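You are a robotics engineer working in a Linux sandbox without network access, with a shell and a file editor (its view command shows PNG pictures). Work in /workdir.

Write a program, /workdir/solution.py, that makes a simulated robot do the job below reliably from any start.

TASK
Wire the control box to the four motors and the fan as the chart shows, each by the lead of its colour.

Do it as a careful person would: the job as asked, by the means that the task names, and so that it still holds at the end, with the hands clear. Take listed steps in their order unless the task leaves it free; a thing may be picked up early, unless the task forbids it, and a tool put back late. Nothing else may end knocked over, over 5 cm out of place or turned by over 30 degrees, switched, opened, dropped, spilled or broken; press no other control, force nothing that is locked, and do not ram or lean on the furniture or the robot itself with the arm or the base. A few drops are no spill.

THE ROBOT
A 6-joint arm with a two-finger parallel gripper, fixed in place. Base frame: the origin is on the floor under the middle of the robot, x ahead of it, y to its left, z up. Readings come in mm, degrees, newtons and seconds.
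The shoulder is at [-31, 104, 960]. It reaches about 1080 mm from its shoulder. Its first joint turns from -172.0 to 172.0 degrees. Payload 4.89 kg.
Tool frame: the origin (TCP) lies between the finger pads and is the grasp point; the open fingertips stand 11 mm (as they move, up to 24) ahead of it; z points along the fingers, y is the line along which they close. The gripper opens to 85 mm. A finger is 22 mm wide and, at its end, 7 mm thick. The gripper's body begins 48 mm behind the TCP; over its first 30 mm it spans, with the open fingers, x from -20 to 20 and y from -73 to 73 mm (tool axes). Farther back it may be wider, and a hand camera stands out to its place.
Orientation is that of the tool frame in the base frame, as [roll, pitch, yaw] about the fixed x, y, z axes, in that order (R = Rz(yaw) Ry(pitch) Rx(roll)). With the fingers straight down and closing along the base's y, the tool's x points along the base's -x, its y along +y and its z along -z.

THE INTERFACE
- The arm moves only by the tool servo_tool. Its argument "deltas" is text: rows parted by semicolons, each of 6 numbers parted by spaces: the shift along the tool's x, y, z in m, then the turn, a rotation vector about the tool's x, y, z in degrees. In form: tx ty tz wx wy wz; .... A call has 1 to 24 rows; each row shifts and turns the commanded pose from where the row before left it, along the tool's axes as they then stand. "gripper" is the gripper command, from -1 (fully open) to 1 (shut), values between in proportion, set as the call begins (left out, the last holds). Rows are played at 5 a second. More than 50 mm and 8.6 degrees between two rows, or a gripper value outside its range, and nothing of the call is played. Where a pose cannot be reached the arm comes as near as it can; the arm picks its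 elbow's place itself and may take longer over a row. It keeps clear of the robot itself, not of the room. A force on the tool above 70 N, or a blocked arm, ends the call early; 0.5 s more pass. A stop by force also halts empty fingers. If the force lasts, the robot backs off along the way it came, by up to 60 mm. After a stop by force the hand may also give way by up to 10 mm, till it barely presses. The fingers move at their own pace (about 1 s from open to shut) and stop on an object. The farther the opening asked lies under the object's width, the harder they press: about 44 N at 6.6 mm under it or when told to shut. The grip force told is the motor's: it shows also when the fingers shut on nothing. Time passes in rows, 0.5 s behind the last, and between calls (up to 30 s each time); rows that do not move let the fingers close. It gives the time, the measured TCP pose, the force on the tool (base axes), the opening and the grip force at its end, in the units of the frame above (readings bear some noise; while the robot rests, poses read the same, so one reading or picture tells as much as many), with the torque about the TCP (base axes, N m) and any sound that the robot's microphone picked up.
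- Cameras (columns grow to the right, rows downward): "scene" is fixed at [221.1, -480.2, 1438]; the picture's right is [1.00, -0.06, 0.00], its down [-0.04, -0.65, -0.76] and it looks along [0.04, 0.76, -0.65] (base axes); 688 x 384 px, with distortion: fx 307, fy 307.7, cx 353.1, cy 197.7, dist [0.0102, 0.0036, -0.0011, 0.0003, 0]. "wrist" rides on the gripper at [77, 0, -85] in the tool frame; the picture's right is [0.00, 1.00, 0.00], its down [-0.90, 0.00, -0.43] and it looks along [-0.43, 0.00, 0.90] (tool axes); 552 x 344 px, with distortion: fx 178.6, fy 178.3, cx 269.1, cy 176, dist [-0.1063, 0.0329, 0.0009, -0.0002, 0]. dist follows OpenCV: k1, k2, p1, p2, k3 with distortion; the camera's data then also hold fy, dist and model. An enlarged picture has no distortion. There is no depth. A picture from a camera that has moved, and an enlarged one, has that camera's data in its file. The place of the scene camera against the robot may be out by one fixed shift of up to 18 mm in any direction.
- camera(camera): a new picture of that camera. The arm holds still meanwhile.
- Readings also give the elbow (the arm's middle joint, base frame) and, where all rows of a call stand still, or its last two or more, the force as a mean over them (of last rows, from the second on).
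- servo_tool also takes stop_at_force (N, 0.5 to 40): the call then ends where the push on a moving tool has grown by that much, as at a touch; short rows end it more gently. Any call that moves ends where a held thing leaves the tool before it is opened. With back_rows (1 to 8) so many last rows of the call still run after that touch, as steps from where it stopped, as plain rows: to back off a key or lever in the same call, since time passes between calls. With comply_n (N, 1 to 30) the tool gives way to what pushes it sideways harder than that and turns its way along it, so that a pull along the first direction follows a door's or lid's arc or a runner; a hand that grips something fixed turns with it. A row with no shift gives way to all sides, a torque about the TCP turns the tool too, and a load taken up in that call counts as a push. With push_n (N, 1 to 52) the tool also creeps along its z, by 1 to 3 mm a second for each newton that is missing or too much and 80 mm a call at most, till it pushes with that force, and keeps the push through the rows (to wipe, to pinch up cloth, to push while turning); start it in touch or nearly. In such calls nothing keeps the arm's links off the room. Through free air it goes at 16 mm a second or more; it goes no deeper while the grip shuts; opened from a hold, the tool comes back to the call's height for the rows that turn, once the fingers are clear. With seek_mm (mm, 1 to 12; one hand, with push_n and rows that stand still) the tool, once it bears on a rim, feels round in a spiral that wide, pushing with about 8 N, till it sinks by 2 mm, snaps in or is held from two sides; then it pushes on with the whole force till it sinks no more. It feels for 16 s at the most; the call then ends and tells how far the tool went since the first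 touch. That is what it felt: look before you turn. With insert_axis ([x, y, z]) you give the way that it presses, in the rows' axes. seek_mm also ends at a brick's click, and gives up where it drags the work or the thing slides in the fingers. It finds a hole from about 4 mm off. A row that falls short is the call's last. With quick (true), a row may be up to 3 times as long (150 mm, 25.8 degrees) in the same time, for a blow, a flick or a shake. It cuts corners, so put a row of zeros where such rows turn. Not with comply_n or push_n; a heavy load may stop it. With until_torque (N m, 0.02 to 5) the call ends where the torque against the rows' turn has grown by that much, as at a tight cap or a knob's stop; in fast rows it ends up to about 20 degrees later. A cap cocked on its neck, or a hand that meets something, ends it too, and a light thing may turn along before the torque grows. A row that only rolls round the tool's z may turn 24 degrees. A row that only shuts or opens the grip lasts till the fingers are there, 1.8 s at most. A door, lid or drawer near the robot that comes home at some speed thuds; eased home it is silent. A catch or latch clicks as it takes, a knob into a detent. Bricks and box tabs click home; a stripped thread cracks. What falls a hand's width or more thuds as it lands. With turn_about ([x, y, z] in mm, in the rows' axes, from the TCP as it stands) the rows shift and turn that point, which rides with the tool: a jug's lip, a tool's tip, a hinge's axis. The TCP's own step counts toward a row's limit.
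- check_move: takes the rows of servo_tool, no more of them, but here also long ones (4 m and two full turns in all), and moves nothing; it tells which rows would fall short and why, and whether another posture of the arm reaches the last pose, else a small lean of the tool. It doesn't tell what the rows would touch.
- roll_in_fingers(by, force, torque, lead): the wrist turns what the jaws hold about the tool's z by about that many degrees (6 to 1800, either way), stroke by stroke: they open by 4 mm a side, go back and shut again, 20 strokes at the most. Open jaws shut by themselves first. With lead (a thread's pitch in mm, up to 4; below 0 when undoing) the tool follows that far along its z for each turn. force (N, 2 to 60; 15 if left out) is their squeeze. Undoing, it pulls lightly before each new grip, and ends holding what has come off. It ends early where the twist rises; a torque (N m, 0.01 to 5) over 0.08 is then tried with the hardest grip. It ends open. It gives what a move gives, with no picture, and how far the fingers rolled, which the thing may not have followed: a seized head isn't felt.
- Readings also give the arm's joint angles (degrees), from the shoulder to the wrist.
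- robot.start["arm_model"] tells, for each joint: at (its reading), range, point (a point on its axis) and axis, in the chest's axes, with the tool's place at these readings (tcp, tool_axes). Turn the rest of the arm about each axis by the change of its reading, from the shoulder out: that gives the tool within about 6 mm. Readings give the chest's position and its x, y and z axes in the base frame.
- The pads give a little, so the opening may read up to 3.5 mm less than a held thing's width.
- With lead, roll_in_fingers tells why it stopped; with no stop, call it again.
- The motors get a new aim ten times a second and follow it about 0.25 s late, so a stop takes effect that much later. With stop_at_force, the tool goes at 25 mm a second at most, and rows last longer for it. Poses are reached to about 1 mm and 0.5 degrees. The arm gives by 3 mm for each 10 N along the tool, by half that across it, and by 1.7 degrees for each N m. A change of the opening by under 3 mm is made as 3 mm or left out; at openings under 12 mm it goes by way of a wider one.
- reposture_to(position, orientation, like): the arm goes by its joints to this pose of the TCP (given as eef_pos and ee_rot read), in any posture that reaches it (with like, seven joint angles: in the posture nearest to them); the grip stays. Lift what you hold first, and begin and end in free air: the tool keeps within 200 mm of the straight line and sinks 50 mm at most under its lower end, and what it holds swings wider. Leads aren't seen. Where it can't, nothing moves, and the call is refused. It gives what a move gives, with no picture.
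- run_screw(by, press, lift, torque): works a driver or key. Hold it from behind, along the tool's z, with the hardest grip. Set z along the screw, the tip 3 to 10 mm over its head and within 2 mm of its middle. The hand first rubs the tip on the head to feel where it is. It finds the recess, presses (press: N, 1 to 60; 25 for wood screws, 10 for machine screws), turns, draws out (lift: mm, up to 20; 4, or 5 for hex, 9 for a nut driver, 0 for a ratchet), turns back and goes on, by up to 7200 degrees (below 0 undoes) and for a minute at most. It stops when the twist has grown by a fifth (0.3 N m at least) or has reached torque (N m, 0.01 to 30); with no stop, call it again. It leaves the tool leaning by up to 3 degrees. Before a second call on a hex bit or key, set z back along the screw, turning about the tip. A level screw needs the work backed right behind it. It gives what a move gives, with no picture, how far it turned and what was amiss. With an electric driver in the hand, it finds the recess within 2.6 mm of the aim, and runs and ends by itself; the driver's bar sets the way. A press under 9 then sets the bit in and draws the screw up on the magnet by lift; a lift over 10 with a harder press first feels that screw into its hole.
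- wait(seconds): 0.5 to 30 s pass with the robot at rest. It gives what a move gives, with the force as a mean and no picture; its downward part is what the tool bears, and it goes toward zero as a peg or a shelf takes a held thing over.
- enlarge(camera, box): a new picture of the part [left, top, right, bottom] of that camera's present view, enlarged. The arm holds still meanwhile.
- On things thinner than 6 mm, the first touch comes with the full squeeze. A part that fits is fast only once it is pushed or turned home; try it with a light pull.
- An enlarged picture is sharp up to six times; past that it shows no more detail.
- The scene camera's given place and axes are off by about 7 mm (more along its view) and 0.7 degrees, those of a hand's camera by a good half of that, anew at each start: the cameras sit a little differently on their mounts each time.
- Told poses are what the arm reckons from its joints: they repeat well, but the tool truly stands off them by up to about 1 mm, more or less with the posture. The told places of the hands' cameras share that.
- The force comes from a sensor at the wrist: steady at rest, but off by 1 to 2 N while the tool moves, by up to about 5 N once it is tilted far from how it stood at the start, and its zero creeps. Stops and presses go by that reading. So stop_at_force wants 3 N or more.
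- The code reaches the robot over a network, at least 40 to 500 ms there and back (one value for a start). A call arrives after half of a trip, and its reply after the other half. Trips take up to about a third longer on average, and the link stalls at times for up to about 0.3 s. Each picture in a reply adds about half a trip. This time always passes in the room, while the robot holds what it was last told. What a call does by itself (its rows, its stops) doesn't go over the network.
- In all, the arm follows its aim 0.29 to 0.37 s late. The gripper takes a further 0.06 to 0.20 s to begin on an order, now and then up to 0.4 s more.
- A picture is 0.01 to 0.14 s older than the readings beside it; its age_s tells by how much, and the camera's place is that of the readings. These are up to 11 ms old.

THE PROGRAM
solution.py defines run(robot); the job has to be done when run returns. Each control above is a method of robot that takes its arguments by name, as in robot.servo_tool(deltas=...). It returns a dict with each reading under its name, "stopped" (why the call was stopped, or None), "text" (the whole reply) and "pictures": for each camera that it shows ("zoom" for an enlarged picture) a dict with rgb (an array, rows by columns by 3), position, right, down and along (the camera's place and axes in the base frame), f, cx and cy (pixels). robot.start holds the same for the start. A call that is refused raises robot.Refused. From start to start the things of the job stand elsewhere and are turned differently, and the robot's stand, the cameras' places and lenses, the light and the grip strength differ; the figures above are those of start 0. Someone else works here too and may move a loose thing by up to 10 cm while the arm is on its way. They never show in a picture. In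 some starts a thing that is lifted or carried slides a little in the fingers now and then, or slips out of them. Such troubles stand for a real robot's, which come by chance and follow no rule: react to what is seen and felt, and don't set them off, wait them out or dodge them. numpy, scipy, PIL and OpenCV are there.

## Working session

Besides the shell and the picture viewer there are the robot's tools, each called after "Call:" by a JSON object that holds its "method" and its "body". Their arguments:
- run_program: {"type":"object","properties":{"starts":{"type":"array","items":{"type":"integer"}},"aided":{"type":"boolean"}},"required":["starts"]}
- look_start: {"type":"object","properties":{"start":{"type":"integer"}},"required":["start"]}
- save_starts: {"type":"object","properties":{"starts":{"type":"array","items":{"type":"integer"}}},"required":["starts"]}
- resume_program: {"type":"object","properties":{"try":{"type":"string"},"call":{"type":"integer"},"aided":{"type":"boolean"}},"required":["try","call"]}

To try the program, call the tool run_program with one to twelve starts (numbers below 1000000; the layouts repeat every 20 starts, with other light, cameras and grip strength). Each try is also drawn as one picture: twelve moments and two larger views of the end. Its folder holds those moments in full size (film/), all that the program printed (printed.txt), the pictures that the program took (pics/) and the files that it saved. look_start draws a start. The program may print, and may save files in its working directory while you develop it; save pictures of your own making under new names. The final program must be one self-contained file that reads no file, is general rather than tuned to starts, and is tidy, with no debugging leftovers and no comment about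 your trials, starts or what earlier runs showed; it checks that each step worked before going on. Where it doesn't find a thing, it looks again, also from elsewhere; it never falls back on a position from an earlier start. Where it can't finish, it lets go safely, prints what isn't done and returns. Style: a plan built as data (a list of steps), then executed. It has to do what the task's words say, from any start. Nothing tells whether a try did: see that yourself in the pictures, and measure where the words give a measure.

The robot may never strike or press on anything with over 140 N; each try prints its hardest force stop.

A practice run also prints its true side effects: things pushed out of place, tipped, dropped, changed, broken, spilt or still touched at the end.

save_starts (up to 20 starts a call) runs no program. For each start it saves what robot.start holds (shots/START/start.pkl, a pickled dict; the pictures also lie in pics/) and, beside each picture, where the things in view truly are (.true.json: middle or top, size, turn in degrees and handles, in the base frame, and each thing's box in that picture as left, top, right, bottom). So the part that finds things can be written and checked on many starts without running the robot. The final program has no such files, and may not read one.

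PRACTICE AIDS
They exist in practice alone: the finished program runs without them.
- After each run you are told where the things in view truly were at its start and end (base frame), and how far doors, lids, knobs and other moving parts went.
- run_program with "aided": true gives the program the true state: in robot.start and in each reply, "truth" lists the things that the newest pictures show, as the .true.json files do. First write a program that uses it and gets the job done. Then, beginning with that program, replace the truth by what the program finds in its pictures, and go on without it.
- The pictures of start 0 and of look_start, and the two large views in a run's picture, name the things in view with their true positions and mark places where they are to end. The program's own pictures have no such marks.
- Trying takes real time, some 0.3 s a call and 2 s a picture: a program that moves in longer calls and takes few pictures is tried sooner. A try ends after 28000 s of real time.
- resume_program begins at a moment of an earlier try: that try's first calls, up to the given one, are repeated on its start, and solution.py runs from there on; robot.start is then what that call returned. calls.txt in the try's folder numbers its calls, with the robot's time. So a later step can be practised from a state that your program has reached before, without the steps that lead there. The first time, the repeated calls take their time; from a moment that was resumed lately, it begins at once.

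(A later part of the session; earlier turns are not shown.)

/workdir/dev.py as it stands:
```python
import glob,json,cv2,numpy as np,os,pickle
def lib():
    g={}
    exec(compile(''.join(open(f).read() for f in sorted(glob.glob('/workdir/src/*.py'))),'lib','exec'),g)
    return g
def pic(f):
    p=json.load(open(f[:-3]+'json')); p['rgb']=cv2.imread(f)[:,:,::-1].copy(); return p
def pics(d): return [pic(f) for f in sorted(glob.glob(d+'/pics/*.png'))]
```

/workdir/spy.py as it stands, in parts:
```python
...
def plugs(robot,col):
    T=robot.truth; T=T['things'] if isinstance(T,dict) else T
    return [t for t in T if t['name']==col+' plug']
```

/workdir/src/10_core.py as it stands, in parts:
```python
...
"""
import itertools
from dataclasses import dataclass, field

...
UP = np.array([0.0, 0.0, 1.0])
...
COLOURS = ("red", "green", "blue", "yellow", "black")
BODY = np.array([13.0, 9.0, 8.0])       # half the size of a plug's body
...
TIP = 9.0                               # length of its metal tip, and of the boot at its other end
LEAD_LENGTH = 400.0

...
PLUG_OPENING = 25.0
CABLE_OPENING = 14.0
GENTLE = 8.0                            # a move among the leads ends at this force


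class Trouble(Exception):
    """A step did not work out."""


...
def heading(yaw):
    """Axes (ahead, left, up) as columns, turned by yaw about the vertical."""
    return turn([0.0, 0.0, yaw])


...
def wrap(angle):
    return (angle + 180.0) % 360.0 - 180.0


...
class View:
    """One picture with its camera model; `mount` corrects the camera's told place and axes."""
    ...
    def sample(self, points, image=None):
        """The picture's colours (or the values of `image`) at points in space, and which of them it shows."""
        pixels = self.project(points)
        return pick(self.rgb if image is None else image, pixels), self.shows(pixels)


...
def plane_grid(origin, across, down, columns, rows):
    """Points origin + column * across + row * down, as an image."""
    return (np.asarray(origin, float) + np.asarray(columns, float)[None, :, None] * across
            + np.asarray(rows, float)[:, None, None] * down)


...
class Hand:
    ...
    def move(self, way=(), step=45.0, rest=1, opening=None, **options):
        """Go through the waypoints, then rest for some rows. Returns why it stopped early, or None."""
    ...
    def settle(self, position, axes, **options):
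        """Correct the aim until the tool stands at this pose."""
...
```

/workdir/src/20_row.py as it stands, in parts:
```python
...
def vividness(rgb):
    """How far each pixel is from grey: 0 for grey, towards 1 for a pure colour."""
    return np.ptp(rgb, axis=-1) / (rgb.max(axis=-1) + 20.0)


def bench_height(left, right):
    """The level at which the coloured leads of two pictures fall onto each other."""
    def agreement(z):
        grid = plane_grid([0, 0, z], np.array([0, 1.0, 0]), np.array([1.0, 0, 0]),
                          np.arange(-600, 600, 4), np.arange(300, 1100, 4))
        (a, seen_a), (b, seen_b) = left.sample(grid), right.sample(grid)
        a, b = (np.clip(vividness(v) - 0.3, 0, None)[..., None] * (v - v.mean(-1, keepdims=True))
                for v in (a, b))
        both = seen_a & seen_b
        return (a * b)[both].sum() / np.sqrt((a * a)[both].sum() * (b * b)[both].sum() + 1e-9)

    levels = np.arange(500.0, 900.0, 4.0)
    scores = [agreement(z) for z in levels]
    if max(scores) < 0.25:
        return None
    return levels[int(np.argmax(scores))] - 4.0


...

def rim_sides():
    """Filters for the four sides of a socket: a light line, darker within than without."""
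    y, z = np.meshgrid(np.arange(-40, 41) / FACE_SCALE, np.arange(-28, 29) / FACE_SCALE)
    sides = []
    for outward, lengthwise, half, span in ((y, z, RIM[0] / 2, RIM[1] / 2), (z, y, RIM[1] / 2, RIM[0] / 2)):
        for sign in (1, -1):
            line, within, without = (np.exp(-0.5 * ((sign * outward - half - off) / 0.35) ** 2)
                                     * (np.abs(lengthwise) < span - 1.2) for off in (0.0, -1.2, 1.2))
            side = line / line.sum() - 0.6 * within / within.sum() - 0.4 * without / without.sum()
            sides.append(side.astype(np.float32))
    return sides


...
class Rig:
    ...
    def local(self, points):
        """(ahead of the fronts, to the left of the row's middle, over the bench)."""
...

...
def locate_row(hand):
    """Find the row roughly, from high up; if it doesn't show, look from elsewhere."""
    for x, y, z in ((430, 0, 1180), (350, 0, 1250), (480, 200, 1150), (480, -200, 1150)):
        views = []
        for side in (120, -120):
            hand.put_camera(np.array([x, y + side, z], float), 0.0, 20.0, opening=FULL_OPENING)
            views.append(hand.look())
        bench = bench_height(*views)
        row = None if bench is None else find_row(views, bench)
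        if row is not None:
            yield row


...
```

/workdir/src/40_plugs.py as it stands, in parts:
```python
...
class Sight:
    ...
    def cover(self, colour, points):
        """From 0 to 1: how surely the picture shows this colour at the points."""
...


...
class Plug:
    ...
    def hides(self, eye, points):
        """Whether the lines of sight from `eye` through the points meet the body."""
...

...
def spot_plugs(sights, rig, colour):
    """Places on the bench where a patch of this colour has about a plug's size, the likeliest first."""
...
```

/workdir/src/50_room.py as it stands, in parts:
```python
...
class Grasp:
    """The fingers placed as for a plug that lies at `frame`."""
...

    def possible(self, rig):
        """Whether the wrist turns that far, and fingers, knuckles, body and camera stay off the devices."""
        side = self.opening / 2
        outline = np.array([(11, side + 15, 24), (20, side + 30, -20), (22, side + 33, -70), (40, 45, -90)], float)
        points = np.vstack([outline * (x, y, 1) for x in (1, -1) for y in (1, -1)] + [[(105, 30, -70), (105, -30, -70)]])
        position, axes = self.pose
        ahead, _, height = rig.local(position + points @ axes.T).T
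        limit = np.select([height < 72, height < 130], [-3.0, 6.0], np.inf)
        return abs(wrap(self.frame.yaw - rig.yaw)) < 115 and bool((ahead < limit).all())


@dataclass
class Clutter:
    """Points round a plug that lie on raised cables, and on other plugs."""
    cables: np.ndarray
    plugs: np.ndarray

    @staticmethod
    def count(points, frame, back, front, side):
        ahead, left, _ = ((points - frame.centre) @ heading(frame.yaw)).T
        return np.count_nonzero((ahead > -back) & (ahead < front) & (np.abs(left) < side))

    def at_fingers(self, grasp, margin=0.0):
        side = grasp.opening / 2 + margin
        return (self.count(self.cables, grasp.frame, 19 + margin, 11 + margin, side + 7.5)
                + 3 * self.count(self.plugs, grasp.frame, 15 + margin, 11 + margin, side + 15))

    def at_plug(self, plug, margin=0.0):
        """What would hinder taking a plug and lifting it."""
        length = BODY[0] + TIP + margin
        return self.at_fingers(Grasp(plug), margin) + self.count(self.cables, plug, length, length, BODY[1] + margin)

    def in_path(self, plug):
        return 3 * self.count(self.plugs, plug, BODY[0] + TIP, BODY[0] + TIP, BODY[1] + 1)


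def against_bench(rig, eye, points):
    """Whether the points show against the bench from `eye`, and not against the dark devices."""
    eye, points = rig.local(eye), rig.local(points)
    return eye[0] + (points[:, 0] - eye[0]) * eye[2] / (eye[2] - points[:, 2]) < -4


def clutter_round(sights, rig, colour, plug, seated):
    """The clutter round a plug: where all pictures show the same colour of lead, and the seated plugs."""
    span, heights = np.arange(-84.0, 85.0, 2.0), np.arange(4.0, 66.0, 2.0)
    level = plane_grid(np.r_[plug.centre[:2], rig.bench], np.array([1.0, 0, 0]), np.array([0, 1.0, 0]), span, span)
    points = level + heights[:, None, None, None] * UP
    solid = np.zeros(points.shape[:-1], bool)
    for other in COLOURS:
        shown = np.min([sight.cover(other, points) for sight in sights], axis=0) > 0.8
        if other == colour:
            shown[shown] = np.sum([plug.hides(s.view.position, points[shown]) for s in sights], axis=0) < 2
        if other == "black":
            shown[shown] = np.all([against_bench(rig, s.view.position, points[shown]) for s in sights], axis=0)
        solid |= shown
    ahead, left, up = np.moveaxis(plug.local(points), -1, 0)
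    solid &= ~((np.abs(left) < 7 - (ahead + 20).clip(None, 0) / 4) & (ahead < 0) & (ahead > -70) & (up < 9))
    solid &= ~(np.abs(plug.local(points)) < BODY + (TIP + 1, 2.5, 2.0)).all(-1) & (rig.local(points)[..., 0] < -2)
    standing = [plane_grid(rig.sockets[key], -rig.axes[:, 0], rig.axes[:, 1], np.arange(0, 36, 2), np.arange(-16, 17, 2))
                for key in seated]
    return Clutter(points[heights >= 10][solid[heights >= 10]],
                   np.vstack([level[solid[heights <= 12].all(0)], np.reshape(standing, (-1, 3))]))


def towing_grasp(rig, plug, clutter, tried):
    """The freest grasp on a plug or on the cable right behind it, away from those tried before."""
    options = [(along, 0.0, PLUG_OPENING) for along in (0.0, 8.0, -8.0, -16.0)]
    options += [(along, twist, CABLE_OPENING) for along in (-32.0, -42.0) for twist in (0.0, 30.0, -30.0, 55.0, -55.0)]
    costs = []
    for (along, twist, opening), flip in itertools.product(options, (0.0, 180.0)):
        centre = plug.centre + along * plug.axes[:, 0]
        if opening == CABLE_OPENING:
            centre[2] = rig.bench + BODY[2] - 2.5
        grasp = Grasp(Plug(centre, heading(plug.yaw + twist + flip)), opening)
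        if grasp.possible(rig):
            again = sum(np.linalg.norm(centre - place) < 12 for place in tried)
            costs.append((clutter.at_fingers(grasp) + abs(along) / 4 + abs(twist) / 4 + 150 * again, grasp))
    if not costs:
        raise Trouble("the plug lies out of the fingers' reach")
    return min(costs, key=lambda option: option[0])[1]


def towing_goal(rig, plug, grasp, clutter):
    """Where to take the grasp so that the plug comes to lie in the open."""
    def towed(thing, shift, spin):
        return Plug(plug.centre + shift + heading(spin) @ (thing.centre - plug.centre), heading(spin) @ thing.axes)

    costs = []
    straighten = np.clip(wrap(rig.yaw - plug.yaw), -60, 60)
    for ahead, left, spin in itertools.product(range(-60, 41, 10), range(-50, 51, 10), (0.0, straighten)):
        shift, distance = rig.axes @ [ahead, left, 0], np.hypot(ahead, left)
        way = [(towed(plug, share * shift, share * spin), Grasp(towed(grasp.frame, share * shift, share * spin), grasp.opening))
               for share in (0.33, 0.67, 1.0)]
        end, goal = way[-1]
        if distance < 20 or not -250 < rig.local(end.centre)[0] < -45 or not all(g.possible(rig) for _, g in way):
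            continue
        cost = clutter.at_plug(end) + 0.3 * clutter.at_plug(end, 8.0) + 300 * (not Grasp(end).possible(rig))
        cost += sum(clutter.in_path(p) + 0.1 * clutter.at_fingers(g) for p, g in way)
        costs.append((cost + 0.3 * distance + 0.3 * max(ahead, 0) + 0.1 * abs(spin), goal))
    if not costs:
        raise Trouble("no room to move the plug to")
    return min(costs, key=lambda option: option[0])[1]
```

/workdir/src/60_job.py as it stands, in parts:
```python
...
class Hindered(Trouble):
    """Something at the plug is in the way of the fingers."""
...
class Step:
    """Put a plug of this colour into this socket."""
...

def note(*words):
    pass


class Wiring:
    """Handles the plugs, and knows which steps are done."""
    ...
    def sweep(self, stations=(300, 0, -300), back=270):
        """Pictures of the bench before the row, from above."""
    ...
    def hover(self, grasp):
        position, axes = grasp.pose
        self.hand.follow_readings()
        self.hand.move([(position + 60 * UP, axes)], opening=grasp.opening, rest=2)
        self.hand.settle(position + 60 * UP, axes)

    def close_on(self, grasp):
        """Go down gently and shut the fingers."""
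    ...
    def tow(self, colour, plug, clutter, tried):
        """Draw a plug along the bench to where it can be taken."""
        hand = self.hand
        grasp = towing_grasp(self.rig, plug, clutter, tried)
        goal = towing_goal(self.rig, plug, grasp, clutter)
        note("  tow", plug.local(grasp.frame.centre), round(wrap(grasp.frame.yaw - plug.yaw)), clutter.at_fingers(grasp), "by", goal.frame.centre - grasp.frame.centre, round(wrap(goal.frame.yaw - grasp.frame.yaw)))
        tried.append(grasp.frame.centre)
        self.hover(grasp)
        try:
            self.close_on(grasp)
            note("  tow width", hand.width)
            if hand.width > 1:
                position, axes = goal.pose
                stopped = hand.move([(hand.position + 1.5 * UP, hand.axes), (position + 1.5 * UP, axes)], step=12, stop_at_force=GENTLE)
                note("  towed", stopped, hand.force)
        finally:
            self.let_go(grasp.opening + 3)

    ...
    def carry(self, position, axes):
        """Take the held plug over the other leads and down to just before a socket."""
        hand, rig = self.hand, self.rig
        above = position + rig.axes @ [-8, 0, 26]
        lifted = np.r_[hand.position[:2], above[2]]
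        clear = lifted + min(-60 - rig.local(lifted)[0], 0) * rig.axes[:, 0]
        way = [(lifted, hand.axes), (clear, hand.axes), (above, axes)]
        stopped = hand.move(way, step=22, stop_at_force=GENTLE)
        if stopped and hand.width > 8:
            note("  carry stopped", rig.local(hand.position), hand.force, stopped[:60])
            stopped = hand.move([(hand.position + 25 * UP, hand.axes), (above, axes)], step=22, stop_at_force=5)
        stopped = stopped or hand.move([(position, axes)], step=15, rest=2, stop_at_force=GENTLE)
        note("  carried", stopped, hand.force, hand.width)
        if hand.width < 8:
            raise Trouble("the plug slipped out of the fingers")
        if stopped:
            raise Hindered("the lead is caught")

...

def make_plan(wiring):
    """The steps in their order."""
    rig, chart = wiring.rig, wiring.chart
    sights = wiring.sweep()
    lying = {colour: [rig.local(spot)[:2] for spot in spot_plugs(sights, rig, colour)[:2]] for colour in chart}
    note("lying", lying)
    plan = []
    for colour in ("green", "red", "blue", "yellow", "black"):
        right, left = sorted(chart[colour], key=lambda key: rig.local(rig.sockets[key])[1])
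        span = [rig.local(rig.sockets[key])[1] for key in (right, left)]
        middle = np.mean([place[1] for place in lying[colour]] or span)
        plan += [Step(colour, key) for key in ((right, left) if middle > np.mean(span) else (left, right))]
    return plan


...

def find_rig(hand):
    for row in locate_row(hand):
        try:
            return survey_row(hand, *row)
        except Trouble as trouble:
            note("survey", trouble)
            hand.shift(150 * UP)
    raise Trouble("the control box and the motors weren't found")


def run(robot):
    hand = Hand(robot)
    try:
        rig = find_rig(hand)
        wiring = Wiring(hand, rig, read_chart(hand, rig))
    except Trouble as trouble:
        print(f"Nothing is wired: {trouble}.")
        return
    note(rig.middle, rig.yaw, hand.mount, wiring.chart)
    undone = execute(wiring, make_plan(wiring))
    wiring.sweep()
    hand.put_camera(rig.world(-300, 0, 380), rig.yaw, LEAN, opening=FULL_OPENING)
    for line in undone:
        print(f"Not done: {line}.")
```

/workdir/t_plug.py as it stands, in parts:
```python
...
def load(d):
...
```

View /workdir/pics/v1.png

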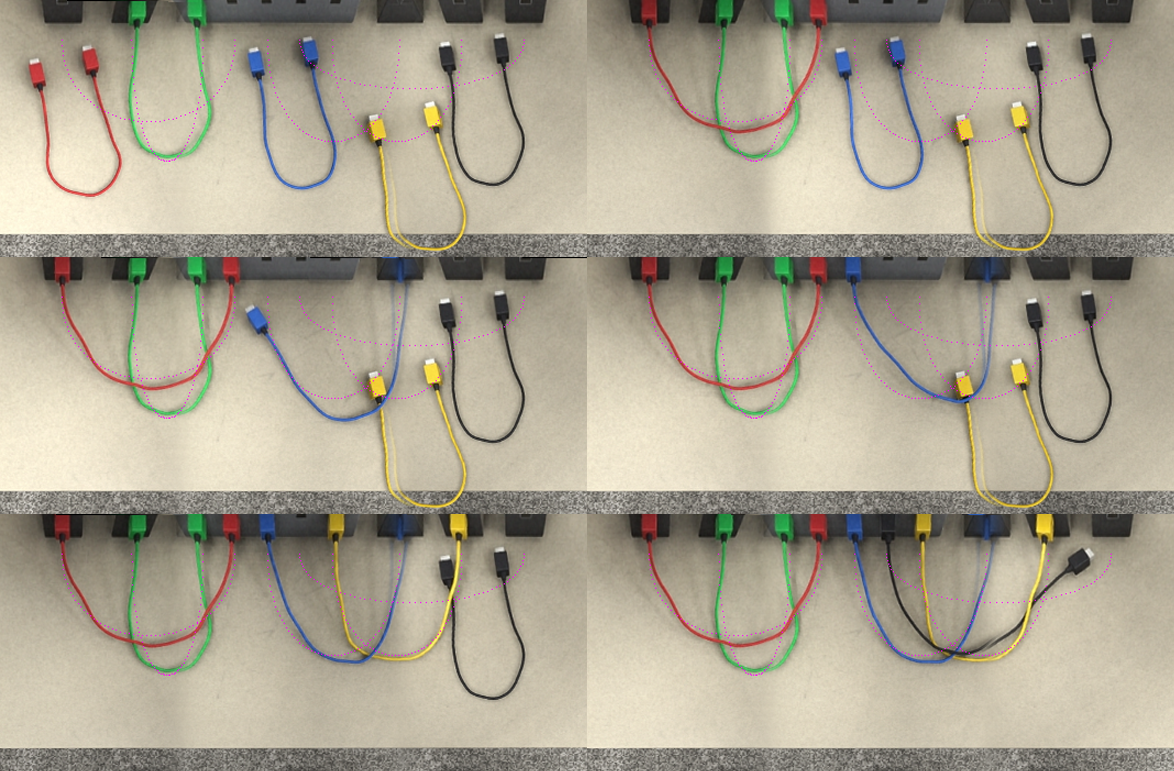

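```bash
cd /workdir && python3 - <<'E'
s=open('src/20_row.py').read()
old=s[s.index('def bench_height'):s.index('def rim_sides')]
new='''def find_leads(left, right):
    """The middle of the coloured leads, at the level of the bench: there two pictures of them agree."""
    best = (0.25, None)
    for z in np.arange(500.0, 900.0, 4.0):
        grid = plane_grid([0, 0, z], np.array([0, 1.0, 0]), np.array([1.0, 0, 0]),
                          np.arange(-600, 600, 4), np.arange(300, 1100, 4))
        (a, seen_a), (b, seen_b) = left.sample(grid), right.sample(grid)
        both = seen_a & seen_b
        a, b = (np.clip(vividness(v) - 0.3, 0, None)[:, None] * (v - v.mean(-1, keepdims=True)) for v in (a[both], b[both]))
        shared = np.maximum((a * b).sum(-1), 0)
        agreement = shared.sum() / np.sqrt((a * a).sum() * (b * b).sum() + 1e-9)
        if agreement > best[0]:
            best = (agreement, np.sqrt(shared) @ grid[both] / np.sqrt(shared).sum() - 4 * UP)
    return best[1]


def find_row(views, leads):
    """The line behind the leads where the dark fronts of the devices meet the bench: (middle, yaw, half length)."""
    step, best = 2.0, (0.3, None)
    ahead, along = np.arange(-40, 300, step), np.arange(-700, 700, step)
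    for yaw in np.arange(-15.0, 15.1, 1.0):
        axes = heading(yaw)
        grid = plane_grid(leads, axes[:, 1], axes[:, 0], along, ahead)
        edges = []
        for view in views:
            colours, seen = view.sample(grid)
            light = colours.max(-1)
            before = np.roll(ndimage.uniform_filter1d(light, 3, axis=0), 4, axis=0)
            behind = np.roll(ndimage.maximum_filter1d(light, 9, axis=0), -7, axis=0)
            edges.append(np.clip(3 * (0.85 - behind / (before + 5.0)), 0, 1) * seen)
        edge = ndimage.grey_opening(np.min(edges, axis=0), size=(1, 11))
        score = ndimage.uniform_filter(edge, (3, int(760 / step)), mode="constant") * (np.abs(along) < 300)
        i, j = np.unravel_index(np.argmax(score[10:-15]), score[10:-15].shape)
        span = along[(edge[i + 9:i + 12].max(0) > 0.3) & (np.abs(along - along[j]) < 480)]
        if score[i + 10, j] > best[0]:
            best = (score[i + 10, j], (leads + axes @ [ahead[i + 10], (span.min() + span.max()) / 2, 0], yaw, np.ptp(span) / 2))
    note("row score", best[0])
    return best[1]


'''
s=s.replace(old,new)
s=s.replace('''        bench = bench_height(*views)
        row = None if bench is None else find_row(views, bench)
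''','''        leads = find_leads(*views)
        row = None if leads is None else find_row(views, leads)
''')
open('src/20_row.py','w').write(s)

s=open('src/50_room.py').read()
old=s[s.index('    def possible(self, rig):'):s.index('def against_bench')]
new='''    def possible(self, rig):
        """Whether the wrist turns that far, and fingers, knuckles, body and camera stay off the devices."""
        side = self.opening / 2
        outline = np.array([(11, side + 8, 24), (11, side + 15, 12), (20, side + 13, -20), (14, side + 31, -27),
                            (14, 64, -63), (38, 42, -85)], float)
        points = np.vstack([outline * (x, y, 1) for x in (1, -1) for y in (1, -1)] + [[(105, 30, -70), (105, -30, -70)]])
        position, axes = self.pose
        ahead, left, height = rig.local(position + points @ axes.T).T
        loads = rig.local([place for (side, _), place in rig.sockets.items() if side == "load"])[:, 1]
        at_motor = (height < 128) & (np.abs(left[:, None] - loads).min(1) < 45)
        limit = np.select([height < 72, at_motor], [-1.5, 8.0], np.inf)
        return abs(wrap(self.frame.yaw - rig.yaw)) < 115 and bool((ahead < limit).all())


@dataclass
class Clutter:
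    """Points round a plug that lie on raised cables, and on other plugs."""
    cables: np.ndarray
    plugs: np.ndarray

    @staticmethod
    def count(points, frame, back, front, side):
        ahead, left, _ = ((points - frame.centre) @ heading(frame.yaw)).T
        return np.count_nonzero((ahead > -back) & (ahead < front) & (np.abs(left) < side))

    def between_fingers(self, grasp):
        return self.count(self.cables, grasp.frame, 18, 10, grasp.opening / 2 - 1)

    def at_fingers(self, grasp, margin=0.0):
        """What lies under the fingers or between them."""
        side = grasp.opening / 2 + margin
        return (self.count(self.cables, grasp.frame, 18 + margin, 10 + margin, side + 7.5)
                + 3 * self.count(self.plugs, grasp.frame, 15 + margin, 10 + margin, side + 15))

    def at_plug(self, plug, margin=0.0):
        """What would hinder taking a plug and lifting it."""
        length = BODY[0] + TIP + margin
        return self.at_fingers(Grasp(plug), margin) + self.count(self.cables, plug, length, length, BODY[1] + margin)

    def in_path(self, plug):
        """What the body of a plug would run into."""
        low = self.cables[self.cables[:, 2] < plug.centre[2] + BODY[2]]
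        return sum(weight * self.count(points, plug, BODY[0] + 1, BODY[0] + TIP, BODY[1] + 1)
                   for weight, points in ((1, low), (3, self.plugs)))


'''
s=s.replace(old,new)
old=s[s.index('    solid = np.zeros(points.shape[:-1], bool)'):s.index('    standing = ')]
new='''    local = plug.local(points)
    body = (np.abs(local) < BODY + (TIP + 1, 2.5, 2.0)).all(-1)
    tail = (np.abs(local[..., 1]) < 7 + np.maximum(-20 - local[..., 0], 0) / 4) & (local[..., 0] < 0) & (local[..., 2] < 9)
    solid = np.zeros(points.shape[:-1], bool)
    for other in COLOURS:
        shown = np.min([sight.cover(other, points) for sight in sights], axis=0) > 0.8
        if other == colour:
            shown &= ~body & ~(tail & (local[..., 0] > -70))
            shown[shown] = np.sum([plug.hides(s.view.position, points[shown]) for s in sights], axis=0) < 2
        if other == "black":
            shown &= ~body & ~(tail & (local[..., 0] > -28))
            shown[shown] = np.all([against_bench(rig, s.view.position, points[shown]) for s in sights], axis=0)
        solid |= shown
'''
s=s.replace(old,new)
old=s[s.index('def towing_grasp'):s.index('def towing_goal')]
new='''def towing_grasp(rig, plug, clutter, tried):
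    """The freest grasp on a plug, or else on the cable right behind it, away from those tried before.

    A cable may pass between fingers that shut on the body, as long as they don't land on it.
    """
    on_body = [(0.0, 0.0, PLUG_OPENING), (25.0, 0.0, 39.0), (-25.0, 0.0, 39.0)]
    on_body += [(0.0, side * wider / 2, PLUG_OPENING + wider) for wider in (8.0, 16.0) for side in (-1, 1)]
    on_cable = [(0.0, 0.0, 14.0), (30.0, 0.0, 24.0), (-30.0, 0.0, 24.0), (55.0, 0.0, 44.0), (-55.0, 0.0, 44.0)]
    costs = []
    for along, flip in itertools.product((0.0, 8.0, -8.0, 16.0, -16.0, -32.0, -42.0), (0.0, 180.0)):
        by_cable = along < -20
        for twist, aside, opening in on_cable if by_cable else on_body:
            centre = plug.centre + plug.axes @ [along, aside, 0]
            if by_cable:
                centre[2] = rig.bench + BODY[2] - 2.5
            grasp = Grasp(Plug(centre, heading(plug.yaw + twist + flip)), opening)
            if grasp.possible(rig):
                cost = clutter.at_fingers(grasp) + (1.0 if by_cable else -0.75) * clutter.between_fingers(grasp)
                cost += 15 * by_cable + (abs(along) + abs(twist) + abs(aside)) / 4
                costs.append((cost + 60 * sum(np.linalg.norm(centre - place) < 7 for place in tried), grasp))
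    if not costs:
        raise Trouble("the plug lies out of the fingers' reach")
    return min(costs, key=lambda option: option[0])[1]


'''
s=s.replace(old,new)
s=s.replace("cost += sum(clutter.in_path(p) + 0.1 * clutter.at_fingers(g) for p, g in way)","cost += sum(clutter.in_path(p) + 0.15 * clutter.at_fingers(g) for p, g in way)")
open('src/50_room.py','w').write(s)

s=open('src/10_core.py').read()
s=s.replace("CABLE_OPENING = 14.0\n","").replace("LEAD_LENGTH = 400.0","CABLE_LENGTH = 375.0")
s=s.replace("class Trouble(Exception):","def note(*words):\n    pass\n\n\nclass Trouble(Exception):")
s=s.replace("import itertools\n","import functools\nimport itertools\n")
open('src/10_core.py','w').write(s)

s=open('src/60_job.py').read()
s=s.replace('''def note(*words):
    pass


''','')
old=s[s.index('def make_plan'):s.index('def find_rig')]
new='''def cable_line(a, b):
    """How a cable lies, seen from above, that leaves two plugs at (ahead, left) straight backwards."""
    t = np.linspace(0, 1, 60)[:, None]
    line = (3 - 2 * t) * t ** 2 * (np.asarray(b) - a) + a - (BODY[0] + TIP, 0)
    bends = (line - depth * 3 * t * (1 - t) * (1, 0) for depth in np.arange(0.0, 400.0, 5.0))
    return next(bent for bent in bends if np.linalg.norm(np.diff(bent, axis=0), axis=1).sum() > CABLE_LENGTH)


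def hindrance(line, place):
    """How much a cable that hangs along this line would hinder taking a plug at this place."""
    gap = np.hypot(np.maximum(np.abs(line[:, 0] - place[0]) - 12, 0), line[:, 1] - place[1]).min()
    outline = np.vstack([(0, line[0, 1]), line, (0, line[-1, 1])]).astype(np.float32)
    enclosed = cv2.pointPolygonTest(outline, tuple(map(float, place)), False) > 0
    return np.clip((42 - gap) / 18, 0, 2) + 0.3 * enclosed


def make_plan(wiring, steps):
    """The steps in the order in which cables that are plugged in get least in the way of the loose plugs."""
    rig, sights = wiring.rig, wiring.sweep()
    seats, lying, partner = {}, {}, {}
    for colour, sockets in wiring.chart.items():
        ends = sorted((Step(colour, key) for key in sockets), key=lambda step: rig.local(rig.sockets[step.socket])[1])
        partner.update(zip(ends, ends[::-1]))
        seats.update({step: np.array([-BODY[0], rig.local(rig.sockets[step.socket])[1]]) for step in ends})
        loose = [step for step in ends if step not in wiring.done]
        spots = [rig.local(spot)[:2] for spot in spot_plugs(sights, rig, colour)[:len(loose)]]
        lying.update({step: seats[step] - (100, 0) for step in loose})
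        lying.update(zip(loose, sorted(spots, key=lambda spot: spot[1])))
    note("lying", {s.colour[:3] + s.socket[0][0]: v for s, v in lying.items()})

    @functools.cache
    def in_way(first, both, step):
        return hindrance(cable_line(seats[first], (seats if both else lying)[partner[first]]), lying[step])

    def cost(step, done):
        other = partner[step]
        total = sum(in_way(end, True, step) / 2 if partner[end] in done else in_way(end, False, step) + 0.2
                    for end in done if end != other)
        if other not in done:
            spread = (seats[step] - lying[other])[1] * np.sign((seats[step] - seats[other])[1])
            total += np.clip((70 - spread) / 40, 0, 3) + np.linalg.norm(seats[step] - lying[step]) / 400
        return total

    @functools.cache
    def best(done):
        options = [(cost(step, done) + best(done | {step})[0], [step] + best(done | {step})[1])
                   for step in steps if step not in done]
        return min(options, key=lambda option: option[0], default=(0.0, []))

    note("plan", round(best(frozenset(wiring.done))[0], 2), [s.colour[:3] + s.socket[0][0] for s in best(frozenset(wiring.done))[1]])
    return best(frozenset(wiring.done))[1]


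def execute(wiring):
    """Plan, do the plan's steps up to a finished lead, and plan the rest anew; then check every plug.

    What is still open after that is tried again. Returns the steps that aren't done, with the reasons.
    """
    steps = [Step(colour, socket) for colour, sockets in wiring.chart.items() for socket in sockets]
    reasons = {}

    def attempt(action, step):
        try:
            action(step)
        except Trouble as trouble:
            note("  FAILED", trouble)
            reasons[step] = trouble

    for _ in range(3):
        waiting = [step for step in steps if step not in wiring.done]
        while waiting:
            for step in make_plan(wiring, waiting):
                note(step)
                attempt(wiring.plug_in, step)
                waiting.remove(step)
                if all(other.colour != step.colour for other in waiting):
                    break
        for step in steps:
            if step in wiring.done:
                attempt(wiring.check, step)
        if len(wiring.done) == len(steps):
            break
    return {step: reasons[step] for step in steps if step not in wiring.done}


'''
s=s.replace(old,new)
s=s.replace("undone = execute(wiring, make_plan(wiring))","undone = execute(wiring)")
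s=s.replace('''    for line in undone:
        print(f"Not done: {line}.")''','''    for step, reason in undone.items():
        print(f"Not done: {step} ({reason}).")''')
s=s.replace('''        self.hand.move([(position + 60 * UP, axes)], opening=grasp.opening, rest=2)
        self.hand.settle(position + 60 * UP, axes)
''','''        guard = {"stop_at_force": GENTLE} if self.rig.local(position)[0] > -75 else {}
        self.hand.move([(position + 125 * UP, axes)], opening=grasp.opening, rest=0)
        if self.hand.move([(position + 60 * UP, axes)], rest=2, **guard):
            raise Hindered("the hand met something over the plug")
        self.hand.settle(position + 60 * UP, axes)
''')
s=s.replace('''        self.hover(grasp)
        try:
            self.close_on(grasp)
            note("  tow width"''','''        try:
            self.hover(grasp)
            self.close_on(grasp)
            note("  tow width"''')
s=s.replace('note("  towed", stopped, hand.force)','note("  towed", stopped and stopped[:18], hand.force)')
s=s.replace('note("  carried", stopped, hand.force, hand.width)','note("  carried", stopped and stopped[:60], hand.force, hand.width)')
s=s.replace('round(wrap(grasp.frame.yaw - plug.yaw)), clutter.at_fingers(grasp),','round(wrap(grasp.frame.yaw - plug.yaw)), grasp.opening, clutter.at_fingers(grasp), clutter.between_fingers(grasp),')
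open('src/60_job.py','w').write(s)
E
cat > t_row.py <<'E'
from dev import *
import sys
G=lib(); globals().update(G); sc=[]
G['note']=lambda *w: sc.append(round(float(w[1]),2))
np.set_printoptions(precision=0,suppress=True)
for d in sorted(sum([glob.glob(f'runs/{a}*') for a in sys.argv[1:]],[])):
    P=sorted(glob.glob(d+'/pics/*wrist.png'),key=lambda f:int(f.split('/')[-1].split('_')[0]))[1:]
    W=[pic(f) for f in P]
    for a,b in list(zip(W[::2],W[1::2]))[:4]:
        v=[View(a),View(b)]; L=find_leads(*v); r=find_row(v,L) if L is not None else None
        print(d,L,r and (r[0],float(r[1]),float(r[2])),sc[-1:], pickle.load(open(glob.glob(d+'/*.pkl')[0],'rb'))[1] if glob.glob(d+'/*.pkl') else '')
E
python3 t_row.py 010 011 014
cat > t_plan.py <<'E'
from dev import *
G=lib(); globals().update(G)
Y={('box','FEED'):-53,('box','FAN'):-9,('box','Z'):35,('box','X'):79,('box','Y'):123,('load','FAN'):-315,('load','FEED'):-230,('load','Z'):-145,('load','Y'):220,('load','X'):315}
import time
for s in range(20):
    T=json.load(open(sorted(glob.glob(f'shots/{s}/pics/*scene.true.json'))[0])); T=T['things'] if isinstance(T,dict) else T
    if s==0: print(set(t['name'] for t in T))
    break
E
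python3 t_plan.py
```

```text
runs/010_start11 [782. 209. 744.] None [0.3] 
runs/010_start17 [ 732. -139.  744.] (array([ 851., -110.,  744.]), 1.0, 343.0) [0.57] 
runs/011_start10 [837. 203. 740.] None [0.3] [760. -54. 776.]
runs/011_start14 [711.  12. 752.] (array([861., -52., 752.]), 0.0, 344.0) [0.61] [860. -56. 777.]
runs/011_start18 [772. 175. 740.] (array([754., -57., 740.]), 0.0, 344.0) [0.53] [761. -55. 776.]
runs/011_start3 [707. 112. 740.] (array([807.,  46., 740.]), 0.0, 346.0) [0.58] [810.  46. 776.]
runs/011_start8 [753. 137. 752.] (array([849.,  99., 752.]), 0.0, 344.0) [0.57] [860.  95. 777.]
runs/011_start8 None None [0.57] [860.  95. 777.]
runs/014_start20 [736. 223. 748.] None [0.3] [709.  45. 776.]
runs/014_start28 [761. 129. 744.] (array([849.,  96., 744.]), 1.0, 341.0) [0.46] 
runs/014_start28 [763. 126. 740.] (array([853.,  96., 740.]), 1.0, 343.0) [0.47] 
runs/014_start28 [766.  89. 744.] (array([856.,  94., 744.]), 1.0, 346.0) [0.45] 
runs/014_start28 [758. 149. 740.] (array([851.,  97., 740.]), 1.0, 343.0) [0.5] 
{'black lead', 'green lead', 'blue plug', 'yellow plug', 'black plug', 'blue lead', 'green plug', 'red lead', 'red plug', 'yellow lead'}
```

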